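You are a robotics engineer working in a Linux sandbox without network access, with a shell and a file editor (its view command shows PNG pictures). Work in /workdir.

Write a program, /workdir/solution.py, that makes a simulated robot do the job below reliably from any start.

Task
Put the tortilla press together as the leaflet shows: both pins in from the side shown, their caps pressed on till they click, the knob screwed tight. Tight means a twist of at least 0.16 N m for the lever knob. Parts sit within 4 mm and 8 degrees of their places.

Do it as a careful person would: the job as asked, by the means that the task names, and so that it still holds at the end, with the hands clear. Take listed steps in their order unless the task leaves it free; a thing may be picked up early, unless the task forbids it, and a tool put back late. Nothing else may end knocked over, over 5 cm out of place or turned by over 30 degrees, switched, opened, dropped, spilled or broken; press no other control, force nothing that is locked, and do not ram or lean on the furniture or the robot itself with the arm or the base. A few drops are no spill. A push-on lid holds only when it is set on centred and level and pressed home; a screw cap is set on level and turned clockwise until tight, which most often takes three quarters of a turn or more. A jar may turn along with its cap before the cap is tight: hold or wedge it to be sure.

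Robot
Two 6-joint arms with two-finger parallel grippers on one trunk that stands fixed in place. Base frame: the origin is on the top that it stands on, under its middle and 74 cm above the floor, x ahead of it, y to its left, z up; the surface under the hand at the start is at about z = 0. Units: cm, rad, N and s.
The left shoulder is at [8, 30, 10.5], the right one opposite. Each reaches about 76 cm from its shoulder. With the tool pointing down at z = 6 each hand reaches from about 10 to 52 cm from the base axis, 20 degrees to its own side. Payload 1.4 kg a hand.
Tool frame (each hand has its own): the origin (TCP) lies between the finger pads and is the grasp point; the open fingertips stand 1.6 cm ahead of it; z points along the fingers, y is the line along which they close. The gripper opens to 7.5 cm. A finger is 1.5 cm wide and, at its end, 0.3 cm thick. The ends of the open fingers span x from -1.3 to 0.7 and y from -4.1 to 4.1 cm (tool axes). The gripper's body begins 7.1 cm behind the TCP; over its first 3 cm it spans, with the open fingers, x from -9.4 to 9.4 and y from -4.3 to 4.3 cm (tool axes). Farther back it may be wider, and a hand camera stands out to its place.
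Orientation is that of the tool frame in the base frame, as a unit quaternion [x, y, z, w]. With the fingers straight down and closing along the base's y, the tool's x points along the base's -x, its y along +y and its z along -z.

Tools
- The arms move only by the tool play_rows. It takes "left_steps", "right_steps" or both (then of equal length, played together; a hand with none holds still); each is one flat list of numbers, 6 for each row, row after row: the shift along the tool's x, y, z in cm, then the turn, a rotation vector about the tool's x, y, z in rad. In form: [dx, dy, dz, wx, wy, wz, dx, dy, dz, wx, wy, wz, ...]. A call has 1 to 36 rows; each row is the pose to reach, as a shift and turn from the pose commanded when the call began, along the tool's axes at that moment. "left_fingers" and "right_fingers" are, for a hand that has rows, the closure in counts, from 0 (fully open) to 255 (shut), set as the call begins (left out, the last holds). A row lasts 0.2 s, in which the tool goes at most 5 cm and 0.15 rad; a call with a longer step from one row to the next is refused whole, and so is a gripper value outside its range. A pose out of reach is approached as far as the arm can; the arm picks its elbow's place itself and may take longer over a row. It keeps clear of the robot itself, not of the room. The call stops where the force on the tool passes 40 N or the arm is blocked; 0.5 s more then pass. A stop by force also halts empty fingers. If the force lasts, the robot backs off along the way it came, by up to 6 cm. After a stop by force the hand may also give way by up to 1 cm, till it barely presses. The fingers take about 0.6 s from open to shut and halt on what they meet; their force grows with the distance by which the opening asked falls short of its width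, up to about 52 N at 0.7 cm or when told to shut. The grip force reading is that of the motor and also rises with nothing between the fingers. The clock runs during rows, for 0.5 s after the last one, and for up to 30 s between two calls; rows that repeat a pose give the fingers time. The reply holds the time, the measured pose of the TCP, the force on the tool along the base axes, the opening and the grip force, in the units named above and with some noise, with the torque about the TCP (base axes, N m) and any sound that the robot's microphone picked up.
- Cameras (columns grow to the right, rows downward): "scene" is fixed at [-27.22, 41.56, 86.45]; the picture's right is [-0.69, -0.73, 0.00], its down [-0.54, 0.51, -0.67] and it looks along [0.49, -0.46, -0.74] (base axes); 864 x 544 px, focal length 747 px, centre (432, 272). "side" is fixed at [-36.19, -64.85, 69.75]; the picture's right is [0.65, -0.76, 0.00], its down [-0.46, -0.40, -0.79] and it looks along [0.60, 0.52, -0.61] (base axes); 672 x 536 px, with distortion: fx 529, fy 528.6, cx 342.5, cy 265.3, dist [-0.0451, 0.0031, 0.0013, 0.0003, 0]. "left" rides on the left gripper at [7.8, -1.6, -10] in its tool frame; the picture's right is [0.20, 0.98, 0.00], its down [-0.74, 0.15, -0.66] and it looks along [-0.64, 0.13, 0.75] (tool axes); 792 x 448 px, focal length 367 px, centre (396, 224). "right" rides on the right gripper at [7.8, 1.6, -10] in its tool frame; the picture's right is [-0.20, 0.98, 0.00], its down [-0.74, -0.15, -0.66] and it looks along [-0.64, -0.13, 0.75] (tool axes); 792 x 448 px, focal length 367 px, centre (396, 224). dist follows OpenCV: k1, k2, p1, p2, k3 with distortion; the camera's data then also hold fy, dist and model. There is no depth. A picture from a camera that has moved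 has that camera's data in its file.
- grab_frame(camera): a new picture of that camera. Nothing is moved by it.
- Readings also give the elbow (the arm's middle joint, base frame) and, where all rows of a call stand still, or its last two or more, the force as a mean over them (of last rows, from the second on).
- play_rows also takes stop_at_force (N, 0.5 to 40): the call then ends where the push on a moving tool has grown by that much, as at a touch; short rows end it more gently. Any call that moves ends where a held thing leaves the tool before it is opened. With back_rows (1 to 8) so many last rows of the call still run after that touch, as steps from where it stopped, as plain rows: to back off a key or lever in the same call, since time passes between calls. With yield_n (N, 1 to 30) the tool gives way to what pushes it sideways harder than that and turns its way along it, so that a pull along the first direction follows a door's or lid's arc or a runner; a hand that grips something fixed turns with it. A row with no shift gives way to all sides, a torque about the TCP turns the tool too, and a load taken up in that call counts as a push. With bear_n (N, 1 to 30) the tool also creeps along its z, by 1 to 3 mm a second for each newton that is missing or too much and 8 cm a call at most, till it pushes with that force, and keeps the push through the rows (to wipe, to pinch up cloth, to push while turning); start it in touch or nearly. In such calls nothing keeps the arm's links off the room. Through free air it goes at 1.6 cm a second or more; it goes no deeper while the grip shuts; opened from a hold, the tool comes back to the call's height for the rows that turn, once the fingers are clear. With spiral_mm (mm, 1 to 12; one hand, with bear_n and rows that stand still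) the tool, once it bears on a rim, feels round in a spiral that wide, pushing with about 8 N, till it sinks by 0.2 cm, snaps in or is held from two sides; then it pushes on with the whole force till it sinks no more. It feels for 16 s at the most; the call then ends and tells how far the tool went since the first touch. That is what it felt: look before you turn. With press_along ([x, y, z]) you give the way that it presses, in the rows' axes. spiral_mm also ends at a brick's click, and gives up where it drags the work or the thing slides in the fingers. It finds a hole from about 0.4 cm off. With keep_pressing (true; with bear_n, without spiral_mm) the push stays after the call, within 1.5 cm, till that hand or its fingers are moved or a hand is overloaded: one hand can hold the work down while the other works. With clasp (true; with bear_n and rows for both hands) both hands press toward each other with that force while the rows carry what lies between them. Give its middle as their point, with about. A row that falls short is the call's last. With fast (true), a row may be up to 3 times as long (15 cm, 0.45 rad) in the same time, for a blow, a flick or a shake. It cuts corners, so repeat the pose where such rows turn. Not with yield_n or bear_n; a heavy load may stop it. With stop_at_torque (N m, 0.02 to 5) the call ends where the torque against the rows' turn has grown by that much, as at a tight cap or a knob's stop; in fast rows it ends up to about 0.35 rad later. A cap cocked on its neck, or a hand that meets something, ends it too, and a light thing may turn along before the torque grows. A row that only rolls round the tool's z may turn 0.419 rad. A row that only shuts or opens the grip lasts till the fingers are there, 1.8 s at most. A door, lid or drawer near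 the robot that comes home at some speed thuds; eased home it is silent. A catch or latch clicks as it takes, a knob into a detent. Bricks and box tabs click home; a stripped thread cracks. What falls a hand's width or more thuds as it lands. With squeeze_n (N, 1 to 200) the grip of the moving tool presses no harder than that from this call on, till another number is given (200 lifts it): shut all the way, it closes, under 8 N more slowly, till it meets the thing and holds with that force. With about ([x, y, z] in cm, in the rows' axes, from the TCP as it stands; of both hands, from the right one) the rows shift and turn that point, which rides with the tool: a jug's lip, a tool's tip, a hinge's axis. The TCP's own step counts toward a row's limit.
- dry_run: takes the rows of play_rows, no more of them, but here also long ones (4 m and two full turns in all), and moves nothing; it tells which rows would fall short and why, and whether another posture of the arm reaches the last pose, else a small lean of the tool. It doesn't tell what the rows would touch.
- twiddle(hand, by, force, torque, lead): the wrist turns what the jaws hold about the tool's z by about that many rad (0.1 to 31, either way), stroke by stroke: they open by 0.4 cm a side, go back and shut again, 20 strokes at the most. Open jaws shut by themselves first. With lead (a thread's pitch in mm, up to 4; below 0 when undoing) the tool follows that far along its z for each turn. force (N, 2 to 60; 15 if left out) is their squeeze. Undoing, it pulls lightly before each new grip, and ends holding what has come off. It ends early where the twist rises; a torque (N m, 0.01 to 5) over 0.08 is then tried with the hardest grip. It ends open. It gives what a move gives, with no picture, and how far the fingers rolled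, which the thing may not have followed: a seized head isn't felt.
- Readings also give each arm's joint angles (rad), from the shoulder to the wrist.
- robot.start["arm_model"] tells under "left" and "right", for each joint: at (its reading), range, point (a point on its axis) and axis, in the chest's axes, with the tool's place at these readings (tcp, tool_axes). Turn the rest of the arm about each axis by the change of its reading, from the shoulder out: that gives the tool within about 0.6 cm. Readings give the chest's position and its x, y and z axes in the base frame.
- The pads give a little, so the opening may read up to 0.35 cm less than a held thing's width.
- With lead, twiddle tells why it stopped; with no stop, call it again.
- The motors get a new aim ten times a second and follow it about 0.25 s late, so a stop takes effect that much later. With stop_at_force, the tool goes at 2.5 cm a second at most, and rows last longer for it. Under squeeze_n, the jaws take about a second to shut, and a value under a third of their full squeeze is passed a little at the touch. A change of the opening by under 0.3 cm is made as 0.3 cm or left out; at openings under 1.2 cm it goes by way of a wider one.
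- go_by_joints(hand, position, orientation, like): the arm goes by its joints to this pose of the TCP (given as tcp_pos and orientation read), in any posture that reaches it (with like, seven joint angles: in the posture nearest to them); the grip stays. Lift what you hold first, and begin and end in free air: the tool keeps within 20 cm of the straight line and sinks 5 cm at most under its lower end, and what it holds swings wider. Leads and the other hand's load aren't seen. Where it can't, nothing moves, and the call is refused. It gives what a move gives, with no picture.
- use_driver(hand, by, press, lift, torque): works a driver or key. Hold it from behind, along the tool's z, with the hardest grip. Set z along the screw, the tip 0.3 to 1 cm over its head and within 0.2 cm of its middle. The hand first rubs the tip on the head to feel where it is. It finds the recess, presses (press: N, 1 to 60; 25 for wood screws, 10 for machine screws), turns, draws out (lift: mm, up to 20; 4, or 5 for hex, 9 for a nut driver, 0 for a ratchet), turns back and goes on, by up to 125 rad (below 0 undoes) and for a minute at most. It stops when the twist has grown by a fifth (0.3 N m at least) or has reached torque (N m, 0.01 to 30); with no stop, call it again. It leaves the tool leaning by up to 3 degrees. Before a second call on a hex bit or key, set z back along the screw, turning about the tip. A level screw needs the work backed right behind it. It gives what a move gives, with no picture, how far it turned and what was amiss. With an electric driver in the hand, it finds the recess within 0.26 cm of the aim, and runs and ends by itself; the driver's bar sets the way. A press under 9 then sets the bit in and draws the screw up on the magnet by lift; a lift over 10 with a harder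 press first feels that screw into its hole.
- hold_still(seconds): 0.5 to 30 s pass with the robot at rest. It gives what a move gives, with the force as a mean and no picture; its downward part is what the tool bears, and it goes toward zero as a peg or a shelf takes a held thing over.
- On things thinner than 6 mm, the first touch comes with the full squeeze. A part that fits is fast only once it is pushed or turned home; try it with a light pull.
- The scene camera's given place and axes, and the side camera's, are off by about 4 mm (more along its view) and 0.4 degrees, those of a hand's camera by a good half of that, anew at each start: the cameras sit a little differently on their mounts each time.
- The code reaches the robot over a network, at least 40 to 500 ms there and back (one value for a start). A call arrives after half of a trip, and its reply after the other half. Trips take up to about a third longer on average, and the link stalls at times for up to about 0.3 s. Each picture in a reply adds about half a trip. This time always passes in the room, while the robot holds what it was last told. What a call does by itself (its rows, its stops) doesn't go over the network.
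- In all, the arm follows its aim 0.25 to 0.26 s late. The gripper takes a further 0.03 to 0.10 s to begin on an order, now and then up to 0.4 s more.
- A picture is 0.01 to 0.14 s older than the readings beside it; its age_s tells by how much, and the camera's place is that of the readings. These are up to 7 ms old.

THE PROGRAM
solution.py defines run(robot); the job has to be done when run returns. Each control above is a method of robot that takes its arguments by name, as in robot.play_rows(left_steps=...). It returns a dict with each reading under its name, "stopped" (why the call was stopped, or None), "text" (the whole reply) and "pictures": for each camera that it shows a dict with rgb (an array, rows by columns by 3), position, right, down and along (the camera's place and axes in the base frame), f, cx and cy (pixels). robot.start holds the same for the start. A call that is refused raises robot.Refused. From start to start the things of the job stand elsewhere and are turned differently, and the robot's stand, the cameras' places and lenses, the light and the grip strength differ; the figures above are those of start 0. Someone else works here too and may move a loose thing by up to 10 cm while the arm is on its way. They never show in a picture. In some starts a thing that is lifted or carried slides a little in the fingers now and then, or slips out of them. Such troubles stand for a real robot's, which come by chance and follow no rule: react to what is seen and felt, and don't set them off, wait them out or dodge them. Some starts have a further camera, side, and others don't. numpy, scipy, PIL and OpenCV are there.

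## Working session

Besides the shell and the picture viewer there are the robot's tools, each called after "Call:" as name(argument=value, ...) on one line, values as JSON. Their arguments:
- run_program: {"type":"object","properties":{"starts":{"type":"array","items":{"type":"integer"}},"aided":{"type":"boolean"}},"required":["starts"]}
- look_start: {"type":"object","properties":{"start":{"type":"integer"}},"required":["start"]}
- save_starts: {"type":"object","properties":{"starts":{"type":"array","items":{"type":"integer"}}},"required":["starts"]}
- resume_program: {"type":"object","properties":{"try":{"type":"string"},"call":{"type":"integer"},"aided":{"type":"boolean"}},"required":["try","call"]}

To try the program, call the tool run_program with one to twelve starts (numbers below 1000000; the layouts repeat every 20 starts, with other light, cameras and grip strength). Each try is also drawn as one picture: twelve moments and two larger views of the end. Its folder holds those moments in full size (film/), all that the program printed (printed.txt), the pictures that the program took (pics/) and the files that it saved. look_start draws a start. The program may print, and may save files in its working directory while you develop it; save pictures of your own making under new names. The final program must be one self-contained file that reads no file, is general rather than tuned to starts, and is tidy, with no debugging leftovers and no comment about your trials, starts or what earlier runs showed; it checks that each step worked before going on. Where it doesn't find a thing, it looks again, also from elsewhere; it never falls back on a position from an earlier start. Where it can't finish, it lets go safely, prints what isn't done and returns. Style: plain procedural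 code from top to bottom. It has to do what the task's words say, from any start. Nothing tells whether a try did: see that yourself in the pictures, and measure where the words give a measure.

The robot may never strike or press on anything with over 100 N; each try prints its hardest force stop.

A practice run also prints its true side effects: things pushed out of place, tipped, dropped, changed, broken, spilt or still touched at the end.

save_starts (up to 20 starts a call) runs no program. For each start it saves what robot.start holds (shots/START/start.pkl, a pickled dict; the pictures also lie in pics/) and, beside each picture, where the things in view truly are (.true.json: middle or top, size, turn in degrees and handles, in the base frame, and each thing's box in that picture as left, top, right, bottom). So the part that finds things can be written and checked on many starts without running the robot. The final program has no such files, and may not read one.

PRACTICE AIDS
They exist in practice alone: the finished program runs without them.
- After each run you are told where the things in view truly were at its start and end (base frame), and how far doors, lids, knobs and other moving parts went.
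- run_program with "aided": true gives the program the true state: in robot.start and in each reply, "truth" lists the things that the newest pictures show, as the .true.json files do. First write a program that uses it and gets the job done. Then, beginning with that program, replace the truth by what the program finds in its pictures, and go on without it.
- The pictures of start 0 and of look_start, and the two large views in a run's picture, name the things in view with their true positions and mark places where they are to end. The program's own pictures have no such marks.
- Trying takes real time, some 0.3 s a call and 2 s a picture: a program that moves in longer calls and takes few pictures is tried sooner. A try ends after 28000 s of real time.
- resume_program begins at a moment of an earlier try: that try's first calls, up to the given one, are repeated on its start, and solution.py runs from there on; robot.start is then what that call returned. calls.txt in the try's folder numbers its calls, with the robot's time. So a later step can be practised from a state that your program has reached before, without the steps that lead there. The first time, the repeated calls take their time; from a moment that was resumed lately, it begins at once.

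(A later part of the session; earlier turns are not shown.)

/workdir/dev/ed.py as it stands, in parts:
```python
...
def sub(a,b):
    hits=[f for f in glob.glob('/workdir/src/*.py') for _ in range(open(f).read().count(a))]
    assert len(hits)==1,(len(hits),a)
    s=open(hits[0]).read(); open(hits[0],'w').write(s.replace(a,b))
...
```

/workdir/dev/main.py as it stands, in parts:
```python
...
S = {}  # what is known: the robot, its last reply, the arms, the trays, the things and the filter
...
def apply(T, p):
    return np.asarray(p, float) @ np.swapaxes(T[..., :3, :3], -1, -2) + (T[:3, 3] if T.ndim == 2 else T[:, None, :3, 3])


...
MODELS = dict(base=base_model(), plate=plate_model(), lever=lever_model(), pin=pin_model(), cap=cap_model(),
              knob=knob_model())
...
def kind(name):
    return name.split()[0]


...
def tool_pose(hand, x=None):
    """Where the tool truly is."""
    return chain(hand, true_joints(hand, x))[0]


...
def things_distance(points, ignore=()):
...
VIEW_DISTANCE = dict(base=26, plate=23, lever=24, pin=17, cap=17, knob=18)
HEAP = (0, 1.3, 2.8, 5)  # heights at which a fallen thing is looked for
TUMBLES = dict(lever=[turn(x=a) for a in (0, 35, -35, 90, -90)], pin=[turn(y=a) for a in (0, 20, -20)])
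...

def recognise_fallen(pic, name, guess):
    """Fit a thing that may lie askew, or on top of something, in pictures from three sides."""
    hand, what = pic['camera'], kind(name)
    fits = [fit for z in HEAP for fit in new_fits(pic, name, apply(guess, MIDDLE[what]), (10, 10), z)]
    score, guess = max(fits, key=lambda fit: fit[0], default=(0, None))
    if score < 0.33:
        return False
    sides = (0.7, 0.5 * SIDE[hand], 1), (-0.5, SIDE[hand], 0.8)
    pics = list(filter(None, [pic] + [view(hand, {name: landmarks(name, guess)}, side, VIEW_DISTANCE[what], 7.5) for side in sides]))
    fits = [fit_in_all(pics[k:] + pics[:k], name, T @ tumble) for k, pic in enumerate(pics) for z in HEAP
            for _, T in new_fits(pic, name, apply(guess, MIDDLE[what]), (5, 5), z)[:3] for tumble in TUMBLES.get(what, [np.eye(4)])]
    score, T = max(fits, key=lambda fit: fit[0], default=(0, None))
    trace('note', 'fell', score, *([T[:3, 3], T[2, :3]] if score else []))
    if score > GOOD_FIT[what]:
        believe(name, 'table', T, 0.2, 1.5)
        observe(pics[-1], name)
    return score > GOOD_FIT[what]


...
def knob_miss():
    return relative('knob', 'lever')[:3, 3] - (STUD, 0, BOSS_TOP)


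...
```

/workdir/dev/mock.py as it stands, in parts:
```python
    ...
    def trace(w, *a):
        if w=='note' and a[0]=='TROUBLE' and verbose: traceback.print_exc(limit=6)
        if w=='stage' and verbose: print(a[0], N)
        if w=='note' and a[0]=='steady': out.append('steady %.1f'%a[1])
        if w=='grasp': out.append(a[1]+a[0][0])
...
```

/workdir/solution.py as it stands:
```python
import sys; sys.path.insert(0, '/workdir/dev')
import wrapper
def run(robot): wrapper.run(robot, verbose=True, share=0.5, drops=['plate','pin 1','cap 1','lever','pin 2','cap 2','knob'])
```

```bash
cd /workdir; sed -n 301,540p src/f_steps.py; cat src/z_run.py; cat dev/wrapper.py build.py
```

```text
    doubt('base', (0.15, 0.3, 0), (0, 0, 1))


def fit_cap(name):
    """Line a cap up with its pin, push the pin home, and put the cap on while the right hand backs the pin."""
    pin, seats = name.replace('cap', 'pin'), [cap_seat(name, -2), cap_seat(name, CAP_HOME)]
    if parent(name) == 'base':
        return
    pick_up(name, rolled(seats))
    roll = best_roll(name, seats)

    def aim(depth, off=(0, 0)):
        return holding(name, place('base') @ cap_seat(name, depth, off) @ roll)

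    check_base('left', aim(-2))
    approach('left', [aim(-2), aim(CAP_HOME)])
    watch('left', [name, 'base'])
    settle('left', aim(-0.6), 0.2)
    watch('left', ['base', name])
    inward = -np.sign(HINGE[name][0])
    inspect('right', ['base', name], on_axis(name, LUG_OUT + 1), [(inward, -0.3, 0.7), (0, -0.5, 1), (-inward, -0.5, 1)])
    push_pin_home(pin)
    S['clicked'] = False
    press_cap(name, aim, slide_cap_on(name, aim))
    withdraw('right')
    if not S['clicked']:
        raise RuntimeError('the cap did not click')
    let_go('left', 'base', 1.4)
    believe(pin, 'base', pin_seat(pin), 0.03, 0.3)
    believe(name, 'base', cap_seat(name, CAP_HOME), 0.03, 0.3)
    inspect('left', ['base'], on_axis(name), [(0, 0.4, 1), (-0.6, 0.4, 1)], 1)


# ---------------------------------------------------------------- the knob

THREAD, PITCH = 0.75, 0.125  # the knob's way along the thread, in all and for a turn
TWIST = 0.3                  # N m beyond what free turning takes; 0.16 are asked for, and the reading is rough


def knob_seat(height, off=(0, 0)):
    return place('lever') @ shift(STUD + off[0], off[1], BOSS_TOP + height)


def knob_miss():
    return relative('knob', 'lever')[:3, 3] - (STUD, 0, BOSS_TOP)


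def knob_grip(height, a):
    """The right tool's pose on the knob, at a heading."""
    return knob_seat(height) @ turn(z=a) @ GRIPS['knob'][0]


def look_at_knob():
    inspect('left', ['base', 'lever', 'knob'], apply(SEAT['lever'], (STUD, 0, 2)), [(-0.5, 1, 0.5), (1, 0.5, 0.5), (0.3, 1, 0.6)])


def steady_press(hold):
    """Hold the press by the far cap with the left hand."""
    approach('left', [shift(z=4) @ place('base') @ hold, place('base') @ hold], wide('cap'))
    watch('left', ['base'])
    settle('left', place('base') @ hold, 0.2)
    set_fingers('left', WIDTH['cap'] + 0.5)
    set_fingers('left', WIDTH['cap'] - 0.35)


def stroke_headings(left=None):
    """The knob's headings, clockwise, through which the right hand can turn it in one stroke, clear of the left arm's balls."""
    def possible(a):
        return all(can_be_at('right', knob_grip(z, a), wide('knob'), THINGS, 0.04) for z in (0, 2.5)) \
            and (left is None or between(swing([a]), left).min() > 1.9)

    run = max((list(run) for good, run in itertools.groupby(np.arange(210, -70, -7.5), possible) if good), key=len, default=[])
    if len(run) < 8:
        raise RuntimeError('there is no room to turn the knob')
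    return run[max(1, (len(run) - 20) // 2):-1][:20]


def swing(headings):
    return body_balls('right', [solve_arm('right', knob_grip(0, a))[0] for a in headings], wide('knob')).reshape(-1, 4)


def plan_screwing():
    """The left hand's hold on the far cap that leaves the right hand most room, and the headings of a stroke."""
    right, options = swing(stroke_headings()), []
    for lean, roll in itertools.product((25, 15, 35, 45), ROLLS):
        hold = relative('cap 2', 'base') @ turn(x=roll) @ gripping((-0.15, 0, 0), 0, 0, lean, 1)
        poses = [shift(z=z) @ place('base') @ hold for z in (0, 4)]
        if all(can_be_at('left', T, wide('cap'), THINGS) for T in poses):
            left = body_balls('left', [solve_arm('left', T)[0] for T in poses], wide('cap')).reshape(-1, 4)
            options.append((min(3, between(left, right).min()), hold, left))
    if not options:
        raise RuntimeError('the press cannot be held')
    _, hold, left = max(options, key=lambda option: option[0])
    trace('note', 'steady', _)
    return hold, stroke_headings(left)


def start_knob(headings):
    """Feel the stud's top with the knob's rim, then dab the knob down until it sinks below that."""
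    pick_up('knob', [[knob_seat(0) @ turn(z=a)] for a in range(0, 360, 30)])
    facing = headings[0] + 180 - heading(inv(relative('knob', 'right')))

    def aim(height, off=(0, 0)):
        return holding('knob', knob_seat(height, off) @ turn(z=facing))

    def dab(off, height):
        settle('right', aim(height + 0.4, off), 0.08)
        creep('right', *[joints_at('right', aim(height - depth, off)) for depth in (0.05, 0.48)])
        trace('note', 'dab', np.array(off), knob_miss(), S['reply']['right_contact_force'])
        return tool_pose('right')[2, 3]

    approach('right', [aim(2.5), aim(0)])
    watch('right', ['knob', 'base', 'lever'])
    settle('right', aim(1.9), 0.2)
    look_at_knob()
    dab((0.75, 0), STUD_TOP - BOSS_TOP)
    top = knob_miss()[2]
    if abs(top - STUD_TOP + BOSS_TOP) < 0.35:
        for off in 0.14 * FEELING:
            dab(off, top)
            before = knob_miss()[2]
            if before < top - 0.17:
                return
            watch('left', ['base', 'lever'])
            trace('truth', 'knob')
            top += knob_miss()[2] - before
    raise RuntimeError('the knob did not find its stud')


def shut_on_knob(squeeze):
    set_fingers('right', 0, squeeze_n=squeeze)
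    if gap('right') < 1:
        lose('knob', 'came off its stud')


def take_knob(a):
    """Come down on the knob where it sits on its stud, and grip it lightly."""
    T = knob_grip(max(0, knob_miss()[2]), a)
    approach('right', [knob_grip(3.3, a), T], wide('knob'))
    if not settle('right', T, 0.2):
        raise RuntimeError('the fingers met something at the knob')
    shut_on_knob(15)


def shift_grip(headings, squeeze):
    """Open the fingers, swing them back round the knob to the first heading, and shut them."""
    set_fingers('right', WIDTH['knob'] + 1.8)
    now = headings[0] - 70 + wrap(heading(tool_pose('right')) - heading(knob_grip(0, headings[0] - 70)))
    stations = [solve_arm('right', knob_grip(knob_miss()[2], a))[0] for a in np.linspace(now, headings[0], 11)[1:]]
    play({'right': rows('right', stations + stations[-1:])})
    shut_on_knob(squeeze)


def screw_knob(headings, G):
    """Turn the knob stroke by stroke in a light grip; where it resists, twist it on slowly in a hard one until it is tight."""
    free = [0.1]
    for _ in range(int(1.6 * 360 * THREAD / PITCH / (headings[0] - headings[-1]))):
        bearing = (inv(knob_seat(0)) @ tool_pose('right') @ inv(G))[2, 3] - 0.15
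        stroke = [solve_arm('right', knob_seat(bearing) @ turn(z=a + 180 - heading(G)) @ G) for a in headings[1:]]
        stations = [q for q, _ in itertools.takewhile(lambda posture: posture[1] > 0, stroke)] or [true_joints('right')]
        went_on, G = play({'right': rows('right', stations)}, stop_at_torque=0.15), GRIPS['knob'][0]
        height = max(0, knob_miss()[2] - PITCH * (headings[0] - headings[-1]) / 360)
        believe('knob', 'lever', shift(STUD, 0, BOSS_TOP + height), (0.05, 0.05, 0.3), 1)
        trace('note', 'stroke', bearing, height, S['reply']['right_torque'][2])
        if went_on and S['reply']['right_torque'][2] < np.median(free) + 0.1:
            free.append(S['reply']['right_torque'][2])
        else:
            shift_grip(headings, 200)
            for a in headings[0] - np.arange(2, 40, 2):
                play({'right': rows('right', [joints_at('right', knob_grip(height, a))])})
                trace('note', 'twist', a, S['reply']['right_torque'][2])
                if S['reply']['right_torque'][2] > np.median(free) + TWIST:
                    return
        shift_grip(headings, 15)
    raise RuntimeError('the knob did not get tight')


def expect_lever_straight():
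    T = relative('lever', 'base')
    believe('lever', 'base', shift(T[0, 3], 0, T[2, 3]) @ turn(y=-np.degrees(T[2, 0])), (0.05, 0.2, 0.05), (0.3, 0.3, 1))


def centre_lever():
    """Lead the lever by the gripped knob to the middle of its sideways play."""
    expect_lever_straight()
    miss = diff(tool_pose('right') @ inv(GRIPS['knob'][0]), knob_seat(0))[:3] * (1, 1, 0)
    settle('right', moved(tool_pose('right'), np.r_[miss, 0, 0, miss @ place('base')[:3, 1] / STUD]), 0.15)


def fit_knob():
    hold, headings = plan_screwing()
    if parent('knob') == 'lever':
        look_at_knob()
        take_knob(headings[0])
    else:
        start_knob(headings)
    steady_press(hold)
    G = inv(relative('knob', 'right'))
    believe('knob', 'lever', shift(STUD, 0, BOSS_TOP + np.clip(knob_miss()[2], 0, THREAD)), 0.05, 1)
    expect_lever_straight()
    screw_knob(headings, G)
    relax('right')
    centre_lever()
    set_fingers('left', wide('cap'))
    withdraw('left')
    leave_knob()
    if knob_miss()[2] > 0.35:
        raise RuntimeError('the knob is not down on the lever')


def leave_knob():
    relax('right')
    set_fingers('right', wide('knob'))
    S['right']['ahead'] = []
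    glide('right', shift(z=3) @ tool_pose('right'))
    look_at_knob()
    trace('note', 'knob', knob_miss(), relative('knob', 'base')[:3, 3])


def straighten_lever():
    """See that the lever lies along the middle of the press."""
    for _ in range(3):
        if abs(relative('knob', 'base')[1, 3]) < 0.22:
            return
        take_knob(stroke_headings()[0])
        centre_lever()
        leave_knob()
    raise RuntimeError('the lever lies askew')


# ---------------------------------------------------------------- the job

STEPS = [('find the base', survey), ('set the base out', set_out_base), ('fit the plate', fit_hinged, 'plate'),
         ('fit the first pin', fit_pin, 'pin 1'), ('fit the first cap', fit_cap, 'cap 1'), ('fit the lever', fit_hinged, 'lever'),
         ('fit the second pin', fit_pin, 'pin 2'), ('fit the second cap', fit_cap, 'cap 2'), ('fit the knob', fit_knob),
         ('straighten the lever', straighten_lever)]


def draw_back():
    """Stop pushing, let go of the press and draw back from it."""
    relax(*HANDS)
    for hand in HANDS:
        if held_by(hand) == 'base':
            let_go(hand)
        if S[hand]['ahead'] and not held_by(hand) and gap(hand) > 0.5:
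            set_fingers(hand, min(7.5, gap(hand) + 2))
        withdraw(hand)


def regroup():
    """After trouble: draw back and see where the base is."""
    draw_back()
    if 'plate' in (*S['things'], *S['lost']):
        hand = 'right' if held_by('left') else 'left'
        if not held_by(OTHER[hand]):
            park(OTHER[hand])
        if not look_at_base(hand, (0, 0.6 * SIDE[hand], 1)):
            find(hand, 'base')
        set_out_base((3.6, 9.5, 7.5, 10))


def attempt(words, step, *arguments):
    try:
        step(*arguments)
    except (RuntimeError, S['robot'].Refused) as trouble:
        print(f'Trouble ({words}): {trouble}')
        trace('note', 'TROUBLE', trouble)
        return False
    return True


def work_through(steps):
    """Do the steps in their order, each in up to six attempts, and end with the hands empty and clear."""
    for k, step in enumerate(steps):
        trace('stage', step[0])
        for _ in range(6):
            if attempt(*step):
                break
            attempt('draw back', regroup)
        else:
            print('Not done:', ', '.join(words for words, *_ in steps[k:]))
            break
    else:
        print('The press is put together.')
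    for hand in HANDS:
        attempt('let go', lay_down, hand)
        attempt('take the hands clear', park, hand)


def run(robot):
    begin(robot)
    work_through(STEPS)
"""Development harness: logging, overlays, checkpoints."""
import glob, os, pickle, time, types, traceback, importlib.util, shutil
import numpy as np, cv2
import main as M
from main import *
np.set_printoptions(precision=2, suppress=True, linewidth=220, floatmode='fixed')
NAMES = {'base':'press base','plate':'upper press plate','lever':'press lever','pin':'hinge pin','cap':'pin cap','knob':'lever knob'}
CENTRE = {'base':(.1,0,3.9),'plate':(-1.475,0,1.65),'lever':(-11.3,0,.52),'pin':(3.34,0,0),'cap':(0,0,0),'knob':(0,0,1.9)}
W = dict(calls=0, truth=[], m=[], pic=0, log=None, stop=None, last=None)
class Done(Exception): pass
def fmt(a):
    if isinstance(a, np.ndarray): return '['+' '.join('%.2f'%v for v in a.ravel())+']'
    return '%.2f'%a if isinstance(a, (float, np.floating)) else str(a)
def say(*a):
    if W['log'] is None: W['log'] = open('log.txt', 'w')
    print('%d %.0fs' % (W['calls'], S.get('reply', {}).get('time', 0)), *map(fmt, a), file=W['log'], flush=True)
def err(name):
    c = apply(place(name), CENTRE[kind(name)]); ts = [t for t in W['truth'] if t['name']==NAMES[kind(name)]]
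    if not ts: return ''
    t = min(ts, key=lambda t: norm(c-t['centre']))
    return 'err'+fmt(c-t['centre']) + (' yaw %.1f' % wrap(heading(place(name))-t['yaw']-90) if kind(name) in ('base','plate','lever') else '')
def overlay(pic, name, T, colour):
    if W['last'] is not pic: W['last'] = pic; W['im'] = cv2.resize(pic['rgb'][..., ::-1], None, fx=2, fy=2, interpolation=cv2.INTER_CUBIC)
    e = edges_in_view(pic, MODELS[kind(name)], T, in_the_way(pic, name))
    for u, v in (project(pic, apply(T, e[:, :3]))+.5)*2-.5: cv2.circle(W['im'], (int(round(u)), int(round(v))), 1, colour, -1)
    os.makedirs('ov', exist_ok=True); cv2.imwrite('ov/%03d.jpg' % W['pic'], W['im'])
def trace(what, *a):
    if what == 'match': W['m'].append(a)
    elif what == 'observe':
        pic, name, score, how = a; m = W['m'][-1 if how else 0]
        d = diff(m[2], m[3])
        say(' obs p%d'%W['pic'], pic['camera'][0], name, '/'.join('%.2f'%x[4] for x in W['m']), {True:'LOOSE',False:''}.get(how, how), '' if score and name in S['things'] else 'UNSEEN', 'sur %.0f'%m[5], 'd %.2f %.1f'%(norm(d[:3]), np.degrees(norm(d[3:]))), 'r %.0f'%norm(apply(m[3], MIDDLE[kind(name)])), err(name) if name in S['things'] else '')
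        overlay(pic, name, m[3], (0,255,0) if score and name in S['things'] else (0,0,255)); W['m'] = []
    elif what == 'play':
        part, options, r = a
        extra = [l for l in r['text'].split('\n') if not l.startswith(('left_','right_','time','chest','stops so far')) and 'joints allow' not in l]
        if extra or r['stopped']: say('  play', list(part), options, extra)
    elif what == 'settle': say('  settle', a[0][0], a[1][:3], 'ang %.1f' % np.degrees(norm(a[1][3:]))) if W.get('verbose') else None
    elif what == 'fingers': say(' fingers', a[0], a[1], a[2][:3], np.degrees(a[2][3:]))
    elif what == 'grasp': say(' grasp', a[0], a[1], a[2][:3], np.degrees(a[2][3:]), 'gap', gap(a[0]), S['reply'][a[0]+'_finger_force'])
    elif what == 'truth': say(' truth', [(t['centre'], t['yaw']) for t in W['truth'] if t['name']==NAMES[a[0]]])
    elif what == 'stage':
        say('STAGE', a[0], 'wall %.0f cpu %.0f' % (time.time()-W['t0'], time.process_time()))
        pickle.dump(dict(S={k: (v if k!='reply' else {x: y for x, y in v.items() if x!='pictures'}) for k, v in S.items() if k not in ('robot','album')}, stage=a[0], calls=W['calls']), open('ck_%03d.pkl' % W['calls'], 'wb'))
        if a[0] == W['stop']: raise Done
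    else: say(*a)
def proxy(robot):
    p = types.SimpleNamespace(start=robot.start, Refused=robot.Refused)
    def wrap_(n):
        def f(**k):
            if n == 'grab_frame' and k['camera'] in HANDS and W.get('states', True):
                os.makedirs('st', exist_ok=True); pickle.dump({k_: (v if k_!='reply' else {x: y for x, y in v.items() if x!='pictures'}) for k_, v in S.items() if k_ not in ('robot','album')}, open('st/%03d.pkl' % (W['pic']+1), 'wb'))
            for h in HANDS:
                nm = S.get('things') and held_by(h)
                if nm in W.get('drops', ()) and list(k) == [h+'_steps'] and len(k[h+'_steps']) >= 60 and W['rng'].random() < (0.6 if len(k[h+'_steps']) == 120 else 1):
                    W['drops'].remove(nm); j = int(W['rng'].integers(2, len(k[h+'_steps'])//6))
                    robot.play_rows(**{h+'_steps': k[h+'_steps'][:6*j]}); robot.play_rows(**{h+'_steps': [0.]*12}, **fingers(h, WIDTH[kind(nm)]+1.5))
                    r = robot.play_rows(**{h+'_steps': [0.]*18, h+'_fingers': 255}); W['calls'] += 3; say('DROP', nm, j, r[h+'_tcp_pos']); return dict(r, stopped='dropped')
            W['calls'] += 1; r = getattr(robot, n)(**k)
            if n == 'grab_frame': W['pic'] += 1
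            if r.get('truth'): W['truth'] = r['truth']
            if n not in ('grab_frame', 'play_rows'): trace('play', {n: 0}, k, r)
            return r
        return f
    for n in ('play_rows','grab_frame','hold_still','twiddle','dry_run','go_by_joints'): setattr(p, n, wrap_(n))
    return p
def run(robot, stop=None, resume=None, script=None, verbose=False, drops=(), share=1):
    W.update(drops=[d for d in drops if np.random.default_rng().random() < share], rng=np.random.default_rng(), stop=stop, t0=time.time(), verbose=verbose); M.trace = stage_trace; p = proxy(robot)
    try:
        if resume:
            c = pickle.load(open('/workdir/runs/'+resume, 'rb')); S.clear(); S.update(c['S'], robot=p, album=[]); S.setdefault('lost', {}); W['calls'] = c['calls']
            if stop or not script: M.work_through(M.STEPS[[s[0] for s in M.STEPS].index(c['stage']):])
        else: M.run(p)
        if not script: stage_trace('stage', 'end')
    except Done: pass
    except Exception: say(traceback.format_exc()); print('CRASH', traceback.format_exc()[-600:]); return
    if script:
        try: exec(open('/workdir/dev/'+script).read(), dict(vars(M), say=say, W=W))
        except Exception: say(traceback.format_exc()); print('CRASH', traceback.format_exc()[-600:])
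def stage_trace(what, *a):
    if what == 'stage': M.take_in(S['robot'].hold_still(seconds=0.5))
    trace(what, *a)
"""python3 build.py [final] : joins src/*.py into dev/main.py; 'final' writes the clean solution.py, else the dev wrapper"""
import glob, sys, re, ast
src = ''.join(open(f).read() for f in sorted(glob.glob('/workdir/src/*.py'))).rstrip()+'\n'
open('/workdir/dev/main.py','w').write(src + '\n\ndef trace(*a):\n    pass\n')
if 'final' in sys.argv:
    lines = src.split('\n'); drop = set()
    for n in ast.walk(ast.parse(src)):
        if isinstance(n, ast.Expr) and isinstance(n.value, ast.Call) and getattr(n.value.func, 'id', '') == 'trace': drop |= set(range(n.lineno-1, n.end_lineno))
    out = '\n'.join(l for i, l in enumerate(lines) if i not in drop); ast.parse(out)
    open('/workdir/solution.py','w').write(out)
elif 'dev' in sys.argv:
    open('/workdir/solution.py','w').write("import sys; sys.path.insert(0, '/workdir/dev')\nimport wrapper\ndef run(robot): wrapper.run(robot, %s)\n" % ', '.join(sys.argv[2:]))
```

```bash
cd /workdir; cat dev/mock.py; cat dev/t0.py; cat dev/ed.py; cat dev/load.py
```

```text
"""Kinematic stand-in for the robot, to try the planners: perfect sight, no physics."""
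import sys, pickle, json, types, time, traceback
import main as M
from main import *
from t_find import NAMES, truepose
np.set_printoptions(precision=1, suppress=True, linewidth=200)
def go(n, verbose):
    s = pickle.load(open(f'/workdir/shots/{n}/start.pkl','rb')); th = {}
    for c in s['pictures']:
        for t in json.load(open(f'/workdir/shots/{n}/pics/000_{c}.true.json'))['things']: th[(t['name'],tuple(t['centre']))] = t
    true = {}
    for w in NAMES:
        for k, t in enumerate([t for t in th.values() if t['name']==NAMES[w]]): true[w+(f' {k+1}' if w in ('pin','cap') else '')] = truepose(w, t)
    st = dict({k: v for k, v in s.items() if k!='pictures'}, stopped=None, text=''); N = dict(pics=0, rows=0, calls=0); out = []
    class Refused(Exception): pass
    def play_rows(**k):
        N['calls'] += 1
        for h in HANDS:
            if h+'_steps' in k:
                R = np.array(k[h+'_steps']).reshape(-1,6); P = [np.eye(4)]+[moved(np.eye(4), r) for r in R]; N['rows'] += len(R)
                for a, b in zip(P, P[1:]): d = diff(a,b); assert norm(d[:3])<=5 and norm(d[3:])<=.15, d
                T = tool_reading(st,h) @ P[-1]; q, m = solve_arm(h, T, S[h]['q'])
                st[h+'_tcp_pos'] = T[:3,3]; st[h+'_orientation'] = Rotation.from_matrix(T[:3,:3]).as_quat(); st[h+'_joint angles'] = np.insert(q,2,0)
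                if h+'_fingers' in k:
                    g = 7.5*(1-k[h+'_fingers']/255); near = [nm for nm in S['things'] if distance_to(MODELS[kind(nm)], apply(inv(place(nm))@T, [[0,0,.9]]))[0]<(.7 if nm=='base' else .1)]
                    st[h+'_finger_gap'] = max([g]+[WIDTH[kind(nm)]-.1 for nm in near[-1:]])
        if 'stop_at_torque' in k: N['strokes'] = N.get('strokes',0)+1; st['right_torque'] = [0,0,.5*(N['strokes']>2)]
        return dict(st)
    robot = types.SimpleNamespace(start=s, Refused=Refused, play_rows=play_rows, hold_still=lambda **k: dict(st), twiddle=lambda **k: dict(st))
    def snap(c):
        N['pics'] += 1
        if verbose and c in HANDS: C = tool_pose(c)@mount(c); print('   snap', c, 'eye-base', C[:3,3]-(place('base') if 'base' in S['things'] else true['base'])[:3,3], 'tcp', tool_pose(c)[:3,3], 'z', tool_pose(c)[:3,2], 'q', S[c]['q'])
        return dict(camera=c)
    def trays(p): S['trays'] = {h: shift(*t['centre'][:2])@turn(z=t['yaw']+90) for h, nm in zip(HANDS, ('blue plate tray','blue lever tray')) for t in th.values() if t['name']==nm}; return True
    def rec(pic, name, g): believe(name,'table',g,1,1); return True
    def obs(p, nm):
        if parent(nm)=='lever': believe(nm,'lever',shift(STUD,0,BOSS_TOP),.1,1)
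        if parent(nm)=='base' and nm in SEAT: believe(nm,'base',SEAT[nm],.1,1)
        return True
    def trace(w, *a):
        if w=='note' and a[0]=='TROUBLE' and verbose: traceback.print_exc(limit=6)
        if w=='stage' and verbose: print(a[0], N)
        if w=='note' and a[0]=='steady': out.append('steady %.1f'%a[1])
        if w=='grasp': out.append(a[1]+a[0][0])
    M.match = lambda p, n: (0, 0); M.snap = snap; M.find_trays = trays; M.observe = obs; M.observe_fingers = lambda p: 0; M.guesses = lambda h, nm, last: [true[nm] if last is None else last]; M.recognise = rec; M.trace = trace; M.tell_ends = lambda h, nm: bool(M.view(h, {nm: landmarks(nm)}, place(nm)[:3,:3]@(-1,0,.9), 17, 7.5))
    rk = M.__dict__.setdefault('real_km', M.knob_miss); M.knob_miss = lambda: np.r_[rk()[:2], max(rk()[2], 1.14 if abs(rk()[0])>.3 else 0)]
    real = M.__dict__.setdefault('real_pushing', M.pushing)
    def push(hand, T, point, force):
        q = real(hand, T, point, force); m = np.minimum(q-S[hand]['range'][:,0], S[hand]['range'][:,1]-q)
        if norm(force)>17: S['clicked'] = True
        if norm(force)>17: out.append('[%s m%.2f d%.0f c%.1f]' % (hand[0], m.min(), norm(diff(T, chain(hand,q)[0])[:3]), between(*[body_balls(h,true_joints(h),gap(h)) for h in HANDS]).min()))
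        return joints_at(hand, T)
    M.pushing = push
    t0 = time.time(); M.run(robot); print(n, N, 'cpu %.0f' % (time.time()-t0), 'base', place('base')[:2,3], ' '.join(out), flush=True)
if __name__=='__main__':
    for n in [a for a in sys.argv[1:] if a!='v']: go(int(n), 'v' in sys.argv)
from load import *
import main as M, time, re, glob
M.trace = lambda *a: print('   ', *a[1:]) if a[0]=='note' else None
for f in sorted(glob.glob('/workdir/runs/017*/log.txt')):
    L = open(f).read().split('\n'); run = f.split('/')[-2]
    for i, l in enumerate(L):
        if ' fell ' in l:
            o = [x for x in L[:i] if ' obs ' in x][-3:]; ks = [int(x.split()[3][1:]) for x in o]; name = re.search(r' [lr] (\w+( \d )?)', o[0]).group(1).strip()
            pics = [load(run, k) for k in ks]; guess = level(place(name)); guess = lying(kind(name), *apply(guess, MIDDLE[kind(name)])[:2], heading(guess))
            import wrapper; C = wrapper.CENTRE[kind(name)]
            true = apply(place(name), C) - [float(v) for v in re.search(r'err\[(.*?)\]', o[1]).group(1).split()]
            it = iter(pics[1:]); M.view = lambda *a: next(it); del S['things'][name]; t = time.time()
            ok = M.recognise_fallen(pics[0], name, guess)
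            print(run, ks[0], name, ok, 'err', apply(place(name), C)-true if ok else '', 'old', o[2].split('err')[1], 'cpu %.0f' % (time.time()-t))
import glob,re
def sub(a,b):
    hits=[f for f in glob.glob('/workdir/src/*.py') for _ in range(open(f).read().count(a))]
    assert len(hits)==1,(len(hits),a)
    s=open(hits[0]).read(); open(hits[0],'w').write(s.replace(a,b))
def fn(name,new):
    """replace a whole top-level function"""
    for f in glob.glob('/workdir/src/*.py'):
        s=open(f).read(); m=re.search(r'^def '+name+r'\(.*?(?=\n\n\n|\n*\Z)',s,re.S|re.M)
        if m: open(f,'w').write((s[:m.start()]+new.strip('\n')+s[m.end():]).replace('\n\n\n\n\n\n','\n\n\n')); return
    raise KeyError(name)
import pickle, json, glob
from PIL import Image
from main import *
np.set_printoptions(precision=2, suppress=True, linewidth=200)
def load(run, k):
    d = '/workdir/runs/'+run; S.clear(); S.update(pickle.load(open(f'{d}/st/{k:03d}.pkl','rb')))
    f = sorted([f for f in glob.glob(d+'/pics/*.png') if '/000_' not in f], key=lambda f: int(f.split('/')[-1].split('_')[0]))[k-1]
    raw = json.load(open(f[:-3]+'json')); raw['rgb'] = np.array(Image.open(f).convert('RGB'))
    return prepare(f[:-4].split('_')[-1], raw)
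```

```bash
cd /workdir/dev; cat > e0.py <<'EOF'
from ed import *
sub("""    score, T = max(fits, key=lambda fit: fit[0], default=(0, None))
    trace('note', 'fell'""", """    score, T = max((fit for fit in fits if has_room(name, fit[1])), key=lambda fit: fit[0], default=(0, None))
    trace('note', 'fell'""")
sub('''def recognise_fallen(pic, name, guess):''', '''def has_room(name, T):
    """Whether a thing at a pose would stick neither in the table nor in another thing."""
    points = apply(T, MODELS[kind(name)]['edges'][:, :3])
    return points[:, 2].min() > -0.5 and things_distance(points, [name]).min() > -0.45


def recognise_fallen(pic, name, guess):''')
sub("HEAP = (0, 1.3, 2.8, 5)", "HEAP = (0, 1.3, 2.8, 4.4, 6)")
sub("""    _, hold, left = max(options, key=lambda option: option[0])
    trace('note', 'steady', _)
""", """    _, hold, left = max(options, key=lambda option: option[0])
    trace('note', 'steady', _)
""")
sub("""        trace('note', 'dab', np.array(off), knob_miss(), S['reply']['right_contact_force'])
        return tool_pose('right')[2, 3]
""", """        trace('note', 'dab', np.array(off), knob_miss(), S['reply']['right_contact_force'])
""")
EOF
python3 e0.py; python3 ../build.py; export OMP_NUM_THREADS=1; (python3 t0.py > ../tmp/t0.txt 2>&1 &) ; time python3 mock.py 0 4 7; cat ../tmp/t0.txt
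```

```text
The press is put together.
0 {'pics': 87, 'rows': 2618, 'calls': 269, 'strokes': 3} cpu 54 base [27.5 -6.3] baser platel pin 1r cap 1l [l m1.06 d14 c6.6] [l m1.06 d14 c6.6] [l m1.06 d14 c6.6] [r m0.31 d4 c6.6] [r m0.31 d4 c6.6] [r m0.31 d4 c6.6] leverr pin 2r cap 2l [l m0.87 d11 c6.1] [l m0.87 d11 c6.1] [l m0.87 d11 c6.1] [r m0.49 d5 c6.1] [r m0.49 d5 c6.1] [r m0.49 d5 c6.1] steady 3.0 knobr
The press is put together.
4 {'pics': 87, 'rows': 2534, 'calls': 265, 'strokes': 3} cpu 50 base [27.5 -5.1] baser platel pin 1r cap 1l [l m1.01 d13 c6.1] [l m1.01 d13 c6.1] [l m1.01 d13 c6.1] [r m0.35 d4 c6.1] [r m0.35 d4 c6.1] [r m0.35 d4 c6.1] leverr pin 2r cap 2l [l m0.87 d11 c6.1] [l m0.87 d11 c6.1] [l m0.87 d11 c6.1] [r m0.50 d5 c6.1] [r m0.50 d5 c6.1] [r m0.50 d5 c6.1] steady 3.0 knobr
The press is put together.
7 {'pics': 87, 'rows': 2436, 'calls': 263, 'strokes': 3} cpu 47 base [27.5  0. ] basel platel pin 1r cap 1l [l m0.84 d13 c6.1] [l m0.84 d13 c6.1] [l m0.84 d13 c6.1] [r m0.39 d6 c6.1] [r m0.39 d6 c6.1] [r m0.39 d6 c6.1] leverr pin 2r cap 2l [l m0.86 d10 c6.1] [l m0.86 d10 c6.1] [l m0.86 d10 c6.1] [r m0.56 d5 c6.1] [r m0.56 d5 c6.1] [r m0.56 d5 c6.1] steady 3.0 knobr
real	2m32.478s
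user	2m20.543s
sys	0m9.355s
```

```bash
cd /workdir; sleep 100; cat tmp/t0.txt; python3 build.py final; python3 -m pyflakes solution.py 2>&1 | head; wc solution.py
```

```text
python3.13: No module named pyflakes
 2149 12785 97139 solution.py
```

Call:
run_program(starts=[104,109,111,117])

```text
start 104: the program ran to its end; ended at 1268 s after 511 calls; force stops 0; side effects: none; picture: runs/018_start104/film.png
truly, at the start (base frame, cm): press base middle [21.2, -10.7, 3.9], turned 74.0 degrees; upper press plate middle [35.3, 21.5, 2.0], turned -90.0 degrees; press lever middle [29.5, -32.6, 1.9], turned -90.0 degrees; hinge pin middle [34.6, -44.0, 1.3], turned -101.0 degrees; hinge pin middle [40.6, -43.9, 1.3], turned -101.0 degrees; lever knob middle [15.6, -49.5, 2.3], turned -53.0 degrees; pin cap middle [19.2, 18.5, 1.3], turned 172.0 degrees; pin cap middle [19.2, 12.0, 1.3], turned 172.0 degrees; blue plate tray middle [31.2, 19.5, 0.8], turned -90.0 degrees; blue lever tray middle [30.1, -39.6, 0.8], turned -90.0 degrees; teal t-shirt middle [28.9, 48.7, 4.0], its own corners (two of the hem, then the upper outer ends) [[29.1, 40.9, 0.5], [28.9, 47.4, 0.5], [38.0, 53.5, 0.5], [21.0, 42.9, 0.5]], the middle of its top edge [30.5, 56.0, 1.6], 18% lying open; pink washing basket middle [29.2, 48.0, 3.5], turned -90.0 degrees; orange napkin middle [53.6, 48.0, 2.0], its own corners [[45.4, 53.6, 0.5], [48.0, 40.0, 0.5], [59.2, 39.1, 2.7], [62.5, 56.1, 2.2]], 31% lying open; white linen basket middle [53.9, 48.0, 2.3], turned -90.0 degrees; press leaflet middle [58.8, -10.0, 13.3], turned -90.0 degrees; yellow t-shirt middle [29.8, -68.0, 3.9], its own corners (two of the hem, then the upper outer ends) [[29.1, -72.9, 0.6],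 [30.8, -68.4, 0.5], [37.9, -62.7, 0.5], [19.2, -69.7, 0.5]], the middle of its top edge [28.8, -63.8, 1.1], 18% lying open
truly, at the end (base frame, cm): press base middle [27.7, -5.1, 3.9], turned -89.0 degrees; upper press plate middle [26.2, -5.0, 4.0], turned -89.0 degrees; press lever middle [26.5, -5.1, 7.1], turned -89.0 degrees; hinge pin middle [17.4, -5.2, 3.3], turned -179.0 degrees; hinge pin middle [37.9, -5.0, 6.6], turned -177.0 degrees; lever knob middle [15.7, -5.2, 9.4], turned 62.0 degrees; pin cap middle [17.3, -1.4, 3.3], turned 1.0 degrees; pin cap middle [37.8, -1.3, 6.6], turned -1.0 degrees; blue lever tray middle [30.1, -39.6, 0.8], turned -90.0 degrees; blue plate tray middle [31.2, 19.5, 0.8], turned -90.0 degrees; teal t-shirt middle [28.9, 48.7, 4.0], its own corners (two of the hem, then the upper outer ends) [[29.1, 40.9, 0.5], [28.9, 47.4, 0.5], [38.0, 53.5, 0.5], [21.0, 42.9, 0.5]], the middle of its top edge [30.5, 56.0, 1.6], 18% lying open; pink washing basket middle [29.2, 48.0, 3.5], turned -90.0 degrees; orange napkin middle [53.6, 48.0, 2.0], its own corners [[45.4, 53.6, 0.5], [48.0, 40.0, 0.5], [59.2, 39.1, 2.7], [62.5, 56.1, 2.2]], 31% lying open; white linen basket middle [53.9, 48.0, 2.3], turned -90.0 degrees; press leaflet middle [58.8, -10.0, 13.3], turned -90.0 degrees; yellow t-shirt middle [29.8, -68.0, 3.9], its own corners (two of the hem, then the upper outer ends) [[29.1, -72.9, 0.6], [30.8, -68.4, 0.5], [37.9, -62.7, 0.5], [19.2, -69.7, 0.5]], the middle of its top edge [28.8, -63.8, 1.1], 18% lying open
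The press is put together.

start 109: the program ran to its end; ended at 1248 s after 533 calls; force stops 0; side effects: none; picture: runs/018_start109/film.png
truly, at the start (base frame, cm): press base middle [41.1, -5.2, 3.9], turned -19.0 degrees; upper press plate middle [41.1, 21.1, 2.0], turned 109.0 degrees; press lever middle [34.3, -28.6, 1.9], turned -93.0 degrees; hinge pin middle [38.7, -40.3, 1.3], turned -105.0 degrees; hinge pin middle [44.7, -40.6, 1.3], turned -105.0 degrees; lever knob middle [20.7, -41.7, 2.3], turned -42.0 degrees; pin cap middle [24.2, 23.5, 1.3], turned 172.0 degrees; pin cap middle [24.2, 17.0, 1.3], turned 172.0 degrees; blue plate tray middle [36.2, 24.5, 0.8], turned -90.0 degrees; blue lever tray middle [34.4, -35.6, 0.8], turned -93.0 degrees; teal t-shirt middle [33.9, 53.7, 4.0], its own corners (two of the hem, then the upper outer ends) [[34.1, 45.9, 0.5], [33.9, 52.4, 0.5], [43.0, 58.5, 0.5], [26.0, 47.9, 0.5]], the middle of its top edge [35.5, 61.0, 1.6], 18% lying open; pink washing basket middle [34.2, 53.0, 3.5], turned -90.0 degrees; orange napkin middle [58.6, 53.0, 2.0], its own corners [[50.4, 58.6, 0.5], [53.0, 45.0, 0.5], [64.2, 44.1, 2.7], [67.5, 61.1, 2.2]], 31% lying open; white linen basket middle [58.9, 53.0, 2.3], turned -90.0 degrees; press leaflet middle [63.8, -5.0, 13.3], turned -90.0 degrees; yellow t-shirt middle [34.8, -63.0, 3.9], its own corners (two of the hem, then the upper outer ends) [[34.1, -67.9, 0.6], [35.8, -63.4, 0.5], [42.9, -57.7, 0.5], [24.2, -64.7, 0.5]], the middle of its top edge [33.8, -58.8, 1.1], 18% lying open
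truly, at the end (base frame, cm): press base middle [27.9, -5.9, 3.9], turned -93.0 degrees; upper press plate middle [26.4, -5.8, 4.0], turned -93.0 degrees; press lever middle [26.8, -5.7, 7.1], turned -92.0 degrees; hinge pin middle [38.2, -6.4, 6.6], turned -3.0 degrees; hinge pin middle [17.6, -5.4, 3.3], turned -3.0 degrees; lever knob middle [16.0, -5.3, 9.4], turned 97.0 degrees; pin cap middle [17.8, -1.7, 3.3], turned -3.0 degrees; pin cap middle [38.3, -2.7, 6.6], turned -5.0 degrees; blue lever tray middle [34.4, -35.6, 0.8], turned -93.0 degrees; blue plate tray middle [36.2, 24.5, 0.8], turned -90.0 degrees; teal t-shirt middle [33.9, 53.7, 4.0], its own corners (two of the hem, then the upper outer ends) [[34.1, 45.9, 0.5], [33.9, 52.4, 0.5], [43.0, 58.5, 0.5], [26.0, 47.9, 0.5]], the middle of its top edge [35.5, 61.0, 1.6], 18% lying open; pink washing basket middle [34.2, 53.0, 3.5], turned -90.0 degrees; yellow t-shirt middle [34.8, -63.0, 3.9], its own corners (two of the hem, then the upper outer ends) [[34.1, -67.9, 0.6], [35.8, -63.4, 0.5], [42.9, -57.7, 0.5], [24.2, -64.7, 0.5]], the middle of its top edge [33.8, -58.8, 1.1], 18% lying open; blue washing basket middle [34.2, -63.0, 3.5], turned -90.0 degrees; orange napkin middle [58.6, 53.0, 2.0], its own corners [[50.4, 58.6, 0.5], [53.0, 45.0, 0.5], [64.2, 44.1, 2.7], [67.5, 61.1, 2.2]], 31% lying open; white linen basket middle [58.9, 53.0, 2.3], turned -90.0 degrees
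The press is put together.

start 111: the program ran to its end; ended at 1168 s after 491 calls; force stops 0; side effects: none; picture: runs/018_start111/film.png
truly, at the start (base frame, cm): press base middle [20.4, -8.5, 3.9], turned -77.0 degrees; upper press plate middle [33.7, 20.0, 2.0], turned 16.0 degrees; press lever middle [29.4, -34.0, 1.9], turned -90.0 degrees; hinge pin middle [34.5, -45.4, 1.3], turned -101.0 degrees; hinge pin middle [40.5, -45.3, 1.3], turned -101.0 degrees; lever knob middle [14.5, -50.1, 2.3], turned -45.0 degrees; pin cap middle [19.2, 18.5, 1.3], turned 172.0 degrees; pin cap middle [19.2, 12.0, 1.3], turned 172.0 degrees; blue plate tray middle [31.2, 19.5, 0.8], turned -90.0 degrees; blue lever tray middle [29.9, -41.0, 0.8], turned -90.0 degrees; teal t-shirt middle [28.9, 48.7, 4.0], its own corners (two of the hem, then the upper outer ends) [[29.1, 40.9, 0.5], [28.9, 47.4, 0.5], [38.0, 53.5, 0.5], [21.0, 42.9, 0.5]], the middle of its top edge [30.5, 56.0, 1.6], 18% lying open; pink washing basket middle [29.2, 48.0, 3.5], turned -90.0 degrees; orange napkin middle [53.6, 48.0, 2.0], its own corners [[45.4, 53.6, 0.5], [48.0, 40.0, 0.5], [59.2, 39.1, 2.7], [62.5, 56.1, 2.2]], 31% lying open; white linen basket middle [53.9, 48.0, 2.3], turned -90.0 degrees; press leaflet middle [58.8, -10.0, 13.3], turned -90.0 degrees; yellow t-shirt middle [29.8, -68.0, 3.9], its own corners (two of the hem, then the upper outer ends) [[29.1, -72.9, 0.6], [30.8, -68.4, 0.5], [37.9, -62.7, 0.5], [19.2, -69.7, 0.5]], the middle of its top edge [28.8, -63.8, 1.1], 18% lying open
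truly, at the end (base frame, cm): press base middle [27.3, -4.9, 3.9], turned -91.0 degrees; upper press plate middle [25.8, -4.9, 4.0], turned -91.0 degrees; press lever middle [26.2, -4.8, 7.1], turned -91.0 degrees; hinge pin middle [37.5, -5.1, 6.6], turned -180.0 degrees; lever knob middle [15.3, -4.6, 9.4], turned -179.0 degrees; pin cap middle [37.6, -1.3, 6.6], turned -178.0 degrees; pin cap middle [17.0, -1.0, 3.3], turned 173.0 degrees; blue lever tray middle [30.1, -40.9, 0.8], turned -89.0 degrees; blue plate tray middle [31.2, 19.5, 0.8], turned -90.0 degrees; teal t-shirt middle [28.9, 48.7, 4.0], its own corners (two of the hem, then the upper outer ends) [[29.1, 40.9, 0.5], [28.9, 47.4, 0.5], [38.0, 53.5, 0.5], [21.0, 42.9, 0.5]], the middle of its top edge [30.5, 56.0, 1.6], 18% lying open; pink washing basket middle [29.2, 48.0, 3.5], turned -90.0 degrees; orange napkin middle [53.6, 48.0, 2.0], its own corners [[45.4, 53.6, 0.5], [48.0, 40.0, 0.5], [59.2, 39.1, 2.7], [62.5, 56.1, 2.2]], 31% lying open; white linen basket middle [53.9, 48.0, 2.3], turned -90.0 degrees; press leaflet middle [58.8, -10.0, 13.3], turned -90.0 degrees; yellow t-shirt middle [29.8, -68.0, 3.9], its own corners (two of the hem, then the upper outer ends) [[29.1, -72.9, 0.6], [30.8, -68.4, 0.5], [37.9, -62.7, 0.5], [19.2, -69.7, 0.5]], the middle of its top edge [28.8, -63.8, 1.1], 18% lying open; blue washing basket middle [29.2, -68.0, 3.5], turned -90.0 degrees
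The press is put together.

start 117: the program ran to its end; ended at 1461 s after 566 calls; force stops 0; side effects: none; picture: runs/018_start117/film.png
truly, at the start (base frame, cm): press base middle [25.0, 4.7, 3.9], turned -111.0 degrees; upper press plate middle [39.9, 36.4, 2.0], turned -90.0 degrees; press lever middle [35.7, -17.5, 1.9], turned -90.0 degrees; hinge pin middle [40.7, -29.0, 1.3], turned -102.0 degrees; hinge pin middle [46.7, -29.0, 1.3], turned -102.0 degrees; lever knob middle [27.2, -29.5, 2.3], turned -90.0 degrees; pin cap middle [23.9, 33.2, 1.3], turned 172.0 degrees; pin cap middle [23.9, 26.7, 1.3], turned 172.0 degrees; blue plate tray middle [35.9, 34.4, 0.8], turned -90.0 degrees; blue lever tray middle [36.2, -24.5, 0.8], turned -90.0 degrees; yellow t-shirt middle [34.8, -53.0, 3.9], its own corners (two of the hem, then the upper outer ends) [[34.1, -57.9, 0.6], [35.8, -53.4, 0.5], [42.9, -47.7, 0.5], [24.2, -54.7, 0.5]], the middle of its top edge [33.8, -48.8, 1.1], 18% lying open; blue washing basket middle [34.2, -53.0, 3.5], turned -90.0 degrees; green dish towel middle [58.8, -53.4, 2.2], its own corners [[67.5, -46.9, 0.5], [50.7, -44.2, 0.5], [50.3, -58.8, 0.5], [67.5, -61.2, 0.5]], 25% lying open; grey linen basket middle [58.9, -53.0, 2.3], turned -90.0 degrees; press leaflet middle [63.8, 5.0, 13.3], turned -90.0 degrees; pink washing basket middle [34.2, 63.0, 3.5], turned -90.0 degrees
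truly, at the end (base frame, cm): press base middle [27.3, 1.8, 3.9], turned -84.0 degrees; upper press plate middle [25.7, 1.6, 4.0], turned -84.0 degrees; press lever middle [26.1, 1.8, 7.1], turned -85.0 degrees; hinge pin middle [17.0, 0.7, 3.3], turned 6.0 degrees; hinge pin middle [37.5, 2.7, 6.6], turned -174.0 degrees; lever knob middle [15.3, 0.8, 9.4], turned 57.0 degrees; pin cap middle [16.6, 4.5, 3.3], turned 178.0 degrees; pin cap middle [37.1, 6.5, 6.6], turned 5.0 degrees; blue plate tray middle [35.9, 34.4, 0.8], turned -90.0 degrees; blue lever tray middle [36.2, -24.5, 0.8], turned -90.0 degrees; yellow t-shirt middle [34.8, -53.0, 3.9], its own corners (two of the hem, then the upper outer ends) [[34.1, -57.9, 0.6], [35.8, -53.4, 0.5], [42.9, -47.7, 0.5], [24.2, -54.7, 0.5]], the middle of its top edge [33.8, -48.8, 1.1], 18% lying open; blue washing basket middle [34.2, -53.0, 3.5], turned -90.0 degrees; teal t-shirt middle [33.9, 63.7, 4.0], its own corners (two of the hem, then the upper outer ends) [[34.1, 55.9, 0.5], [33.9, 62.4, 0.5], [43.0, 68.5, 0.5], [26.0, 57.9, 0.5]], the middle of its top edge [35.5, 71.0, 1.6], 18% lying open; pink washing basket middle [34.2, 63.0, 3.5], turned -90.0 degrees; green dish towel middle [58.8, -53.4, 2.2], its own corners [[67.5, -46.9, 0.5], [50.7, -44.2, 0.5], [50.3, -58.8, 0.5], [67.5, -61.2, 0.5]], 25% lying open; grey linen basket middle [58.9, -53.0, 2.3], turned -90.0 degrees
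Trouble (fit the lever): the lever is not in line with its hinge
Trouble (fit the second pin): the pin stuck in its hinge
The press is put together.
```

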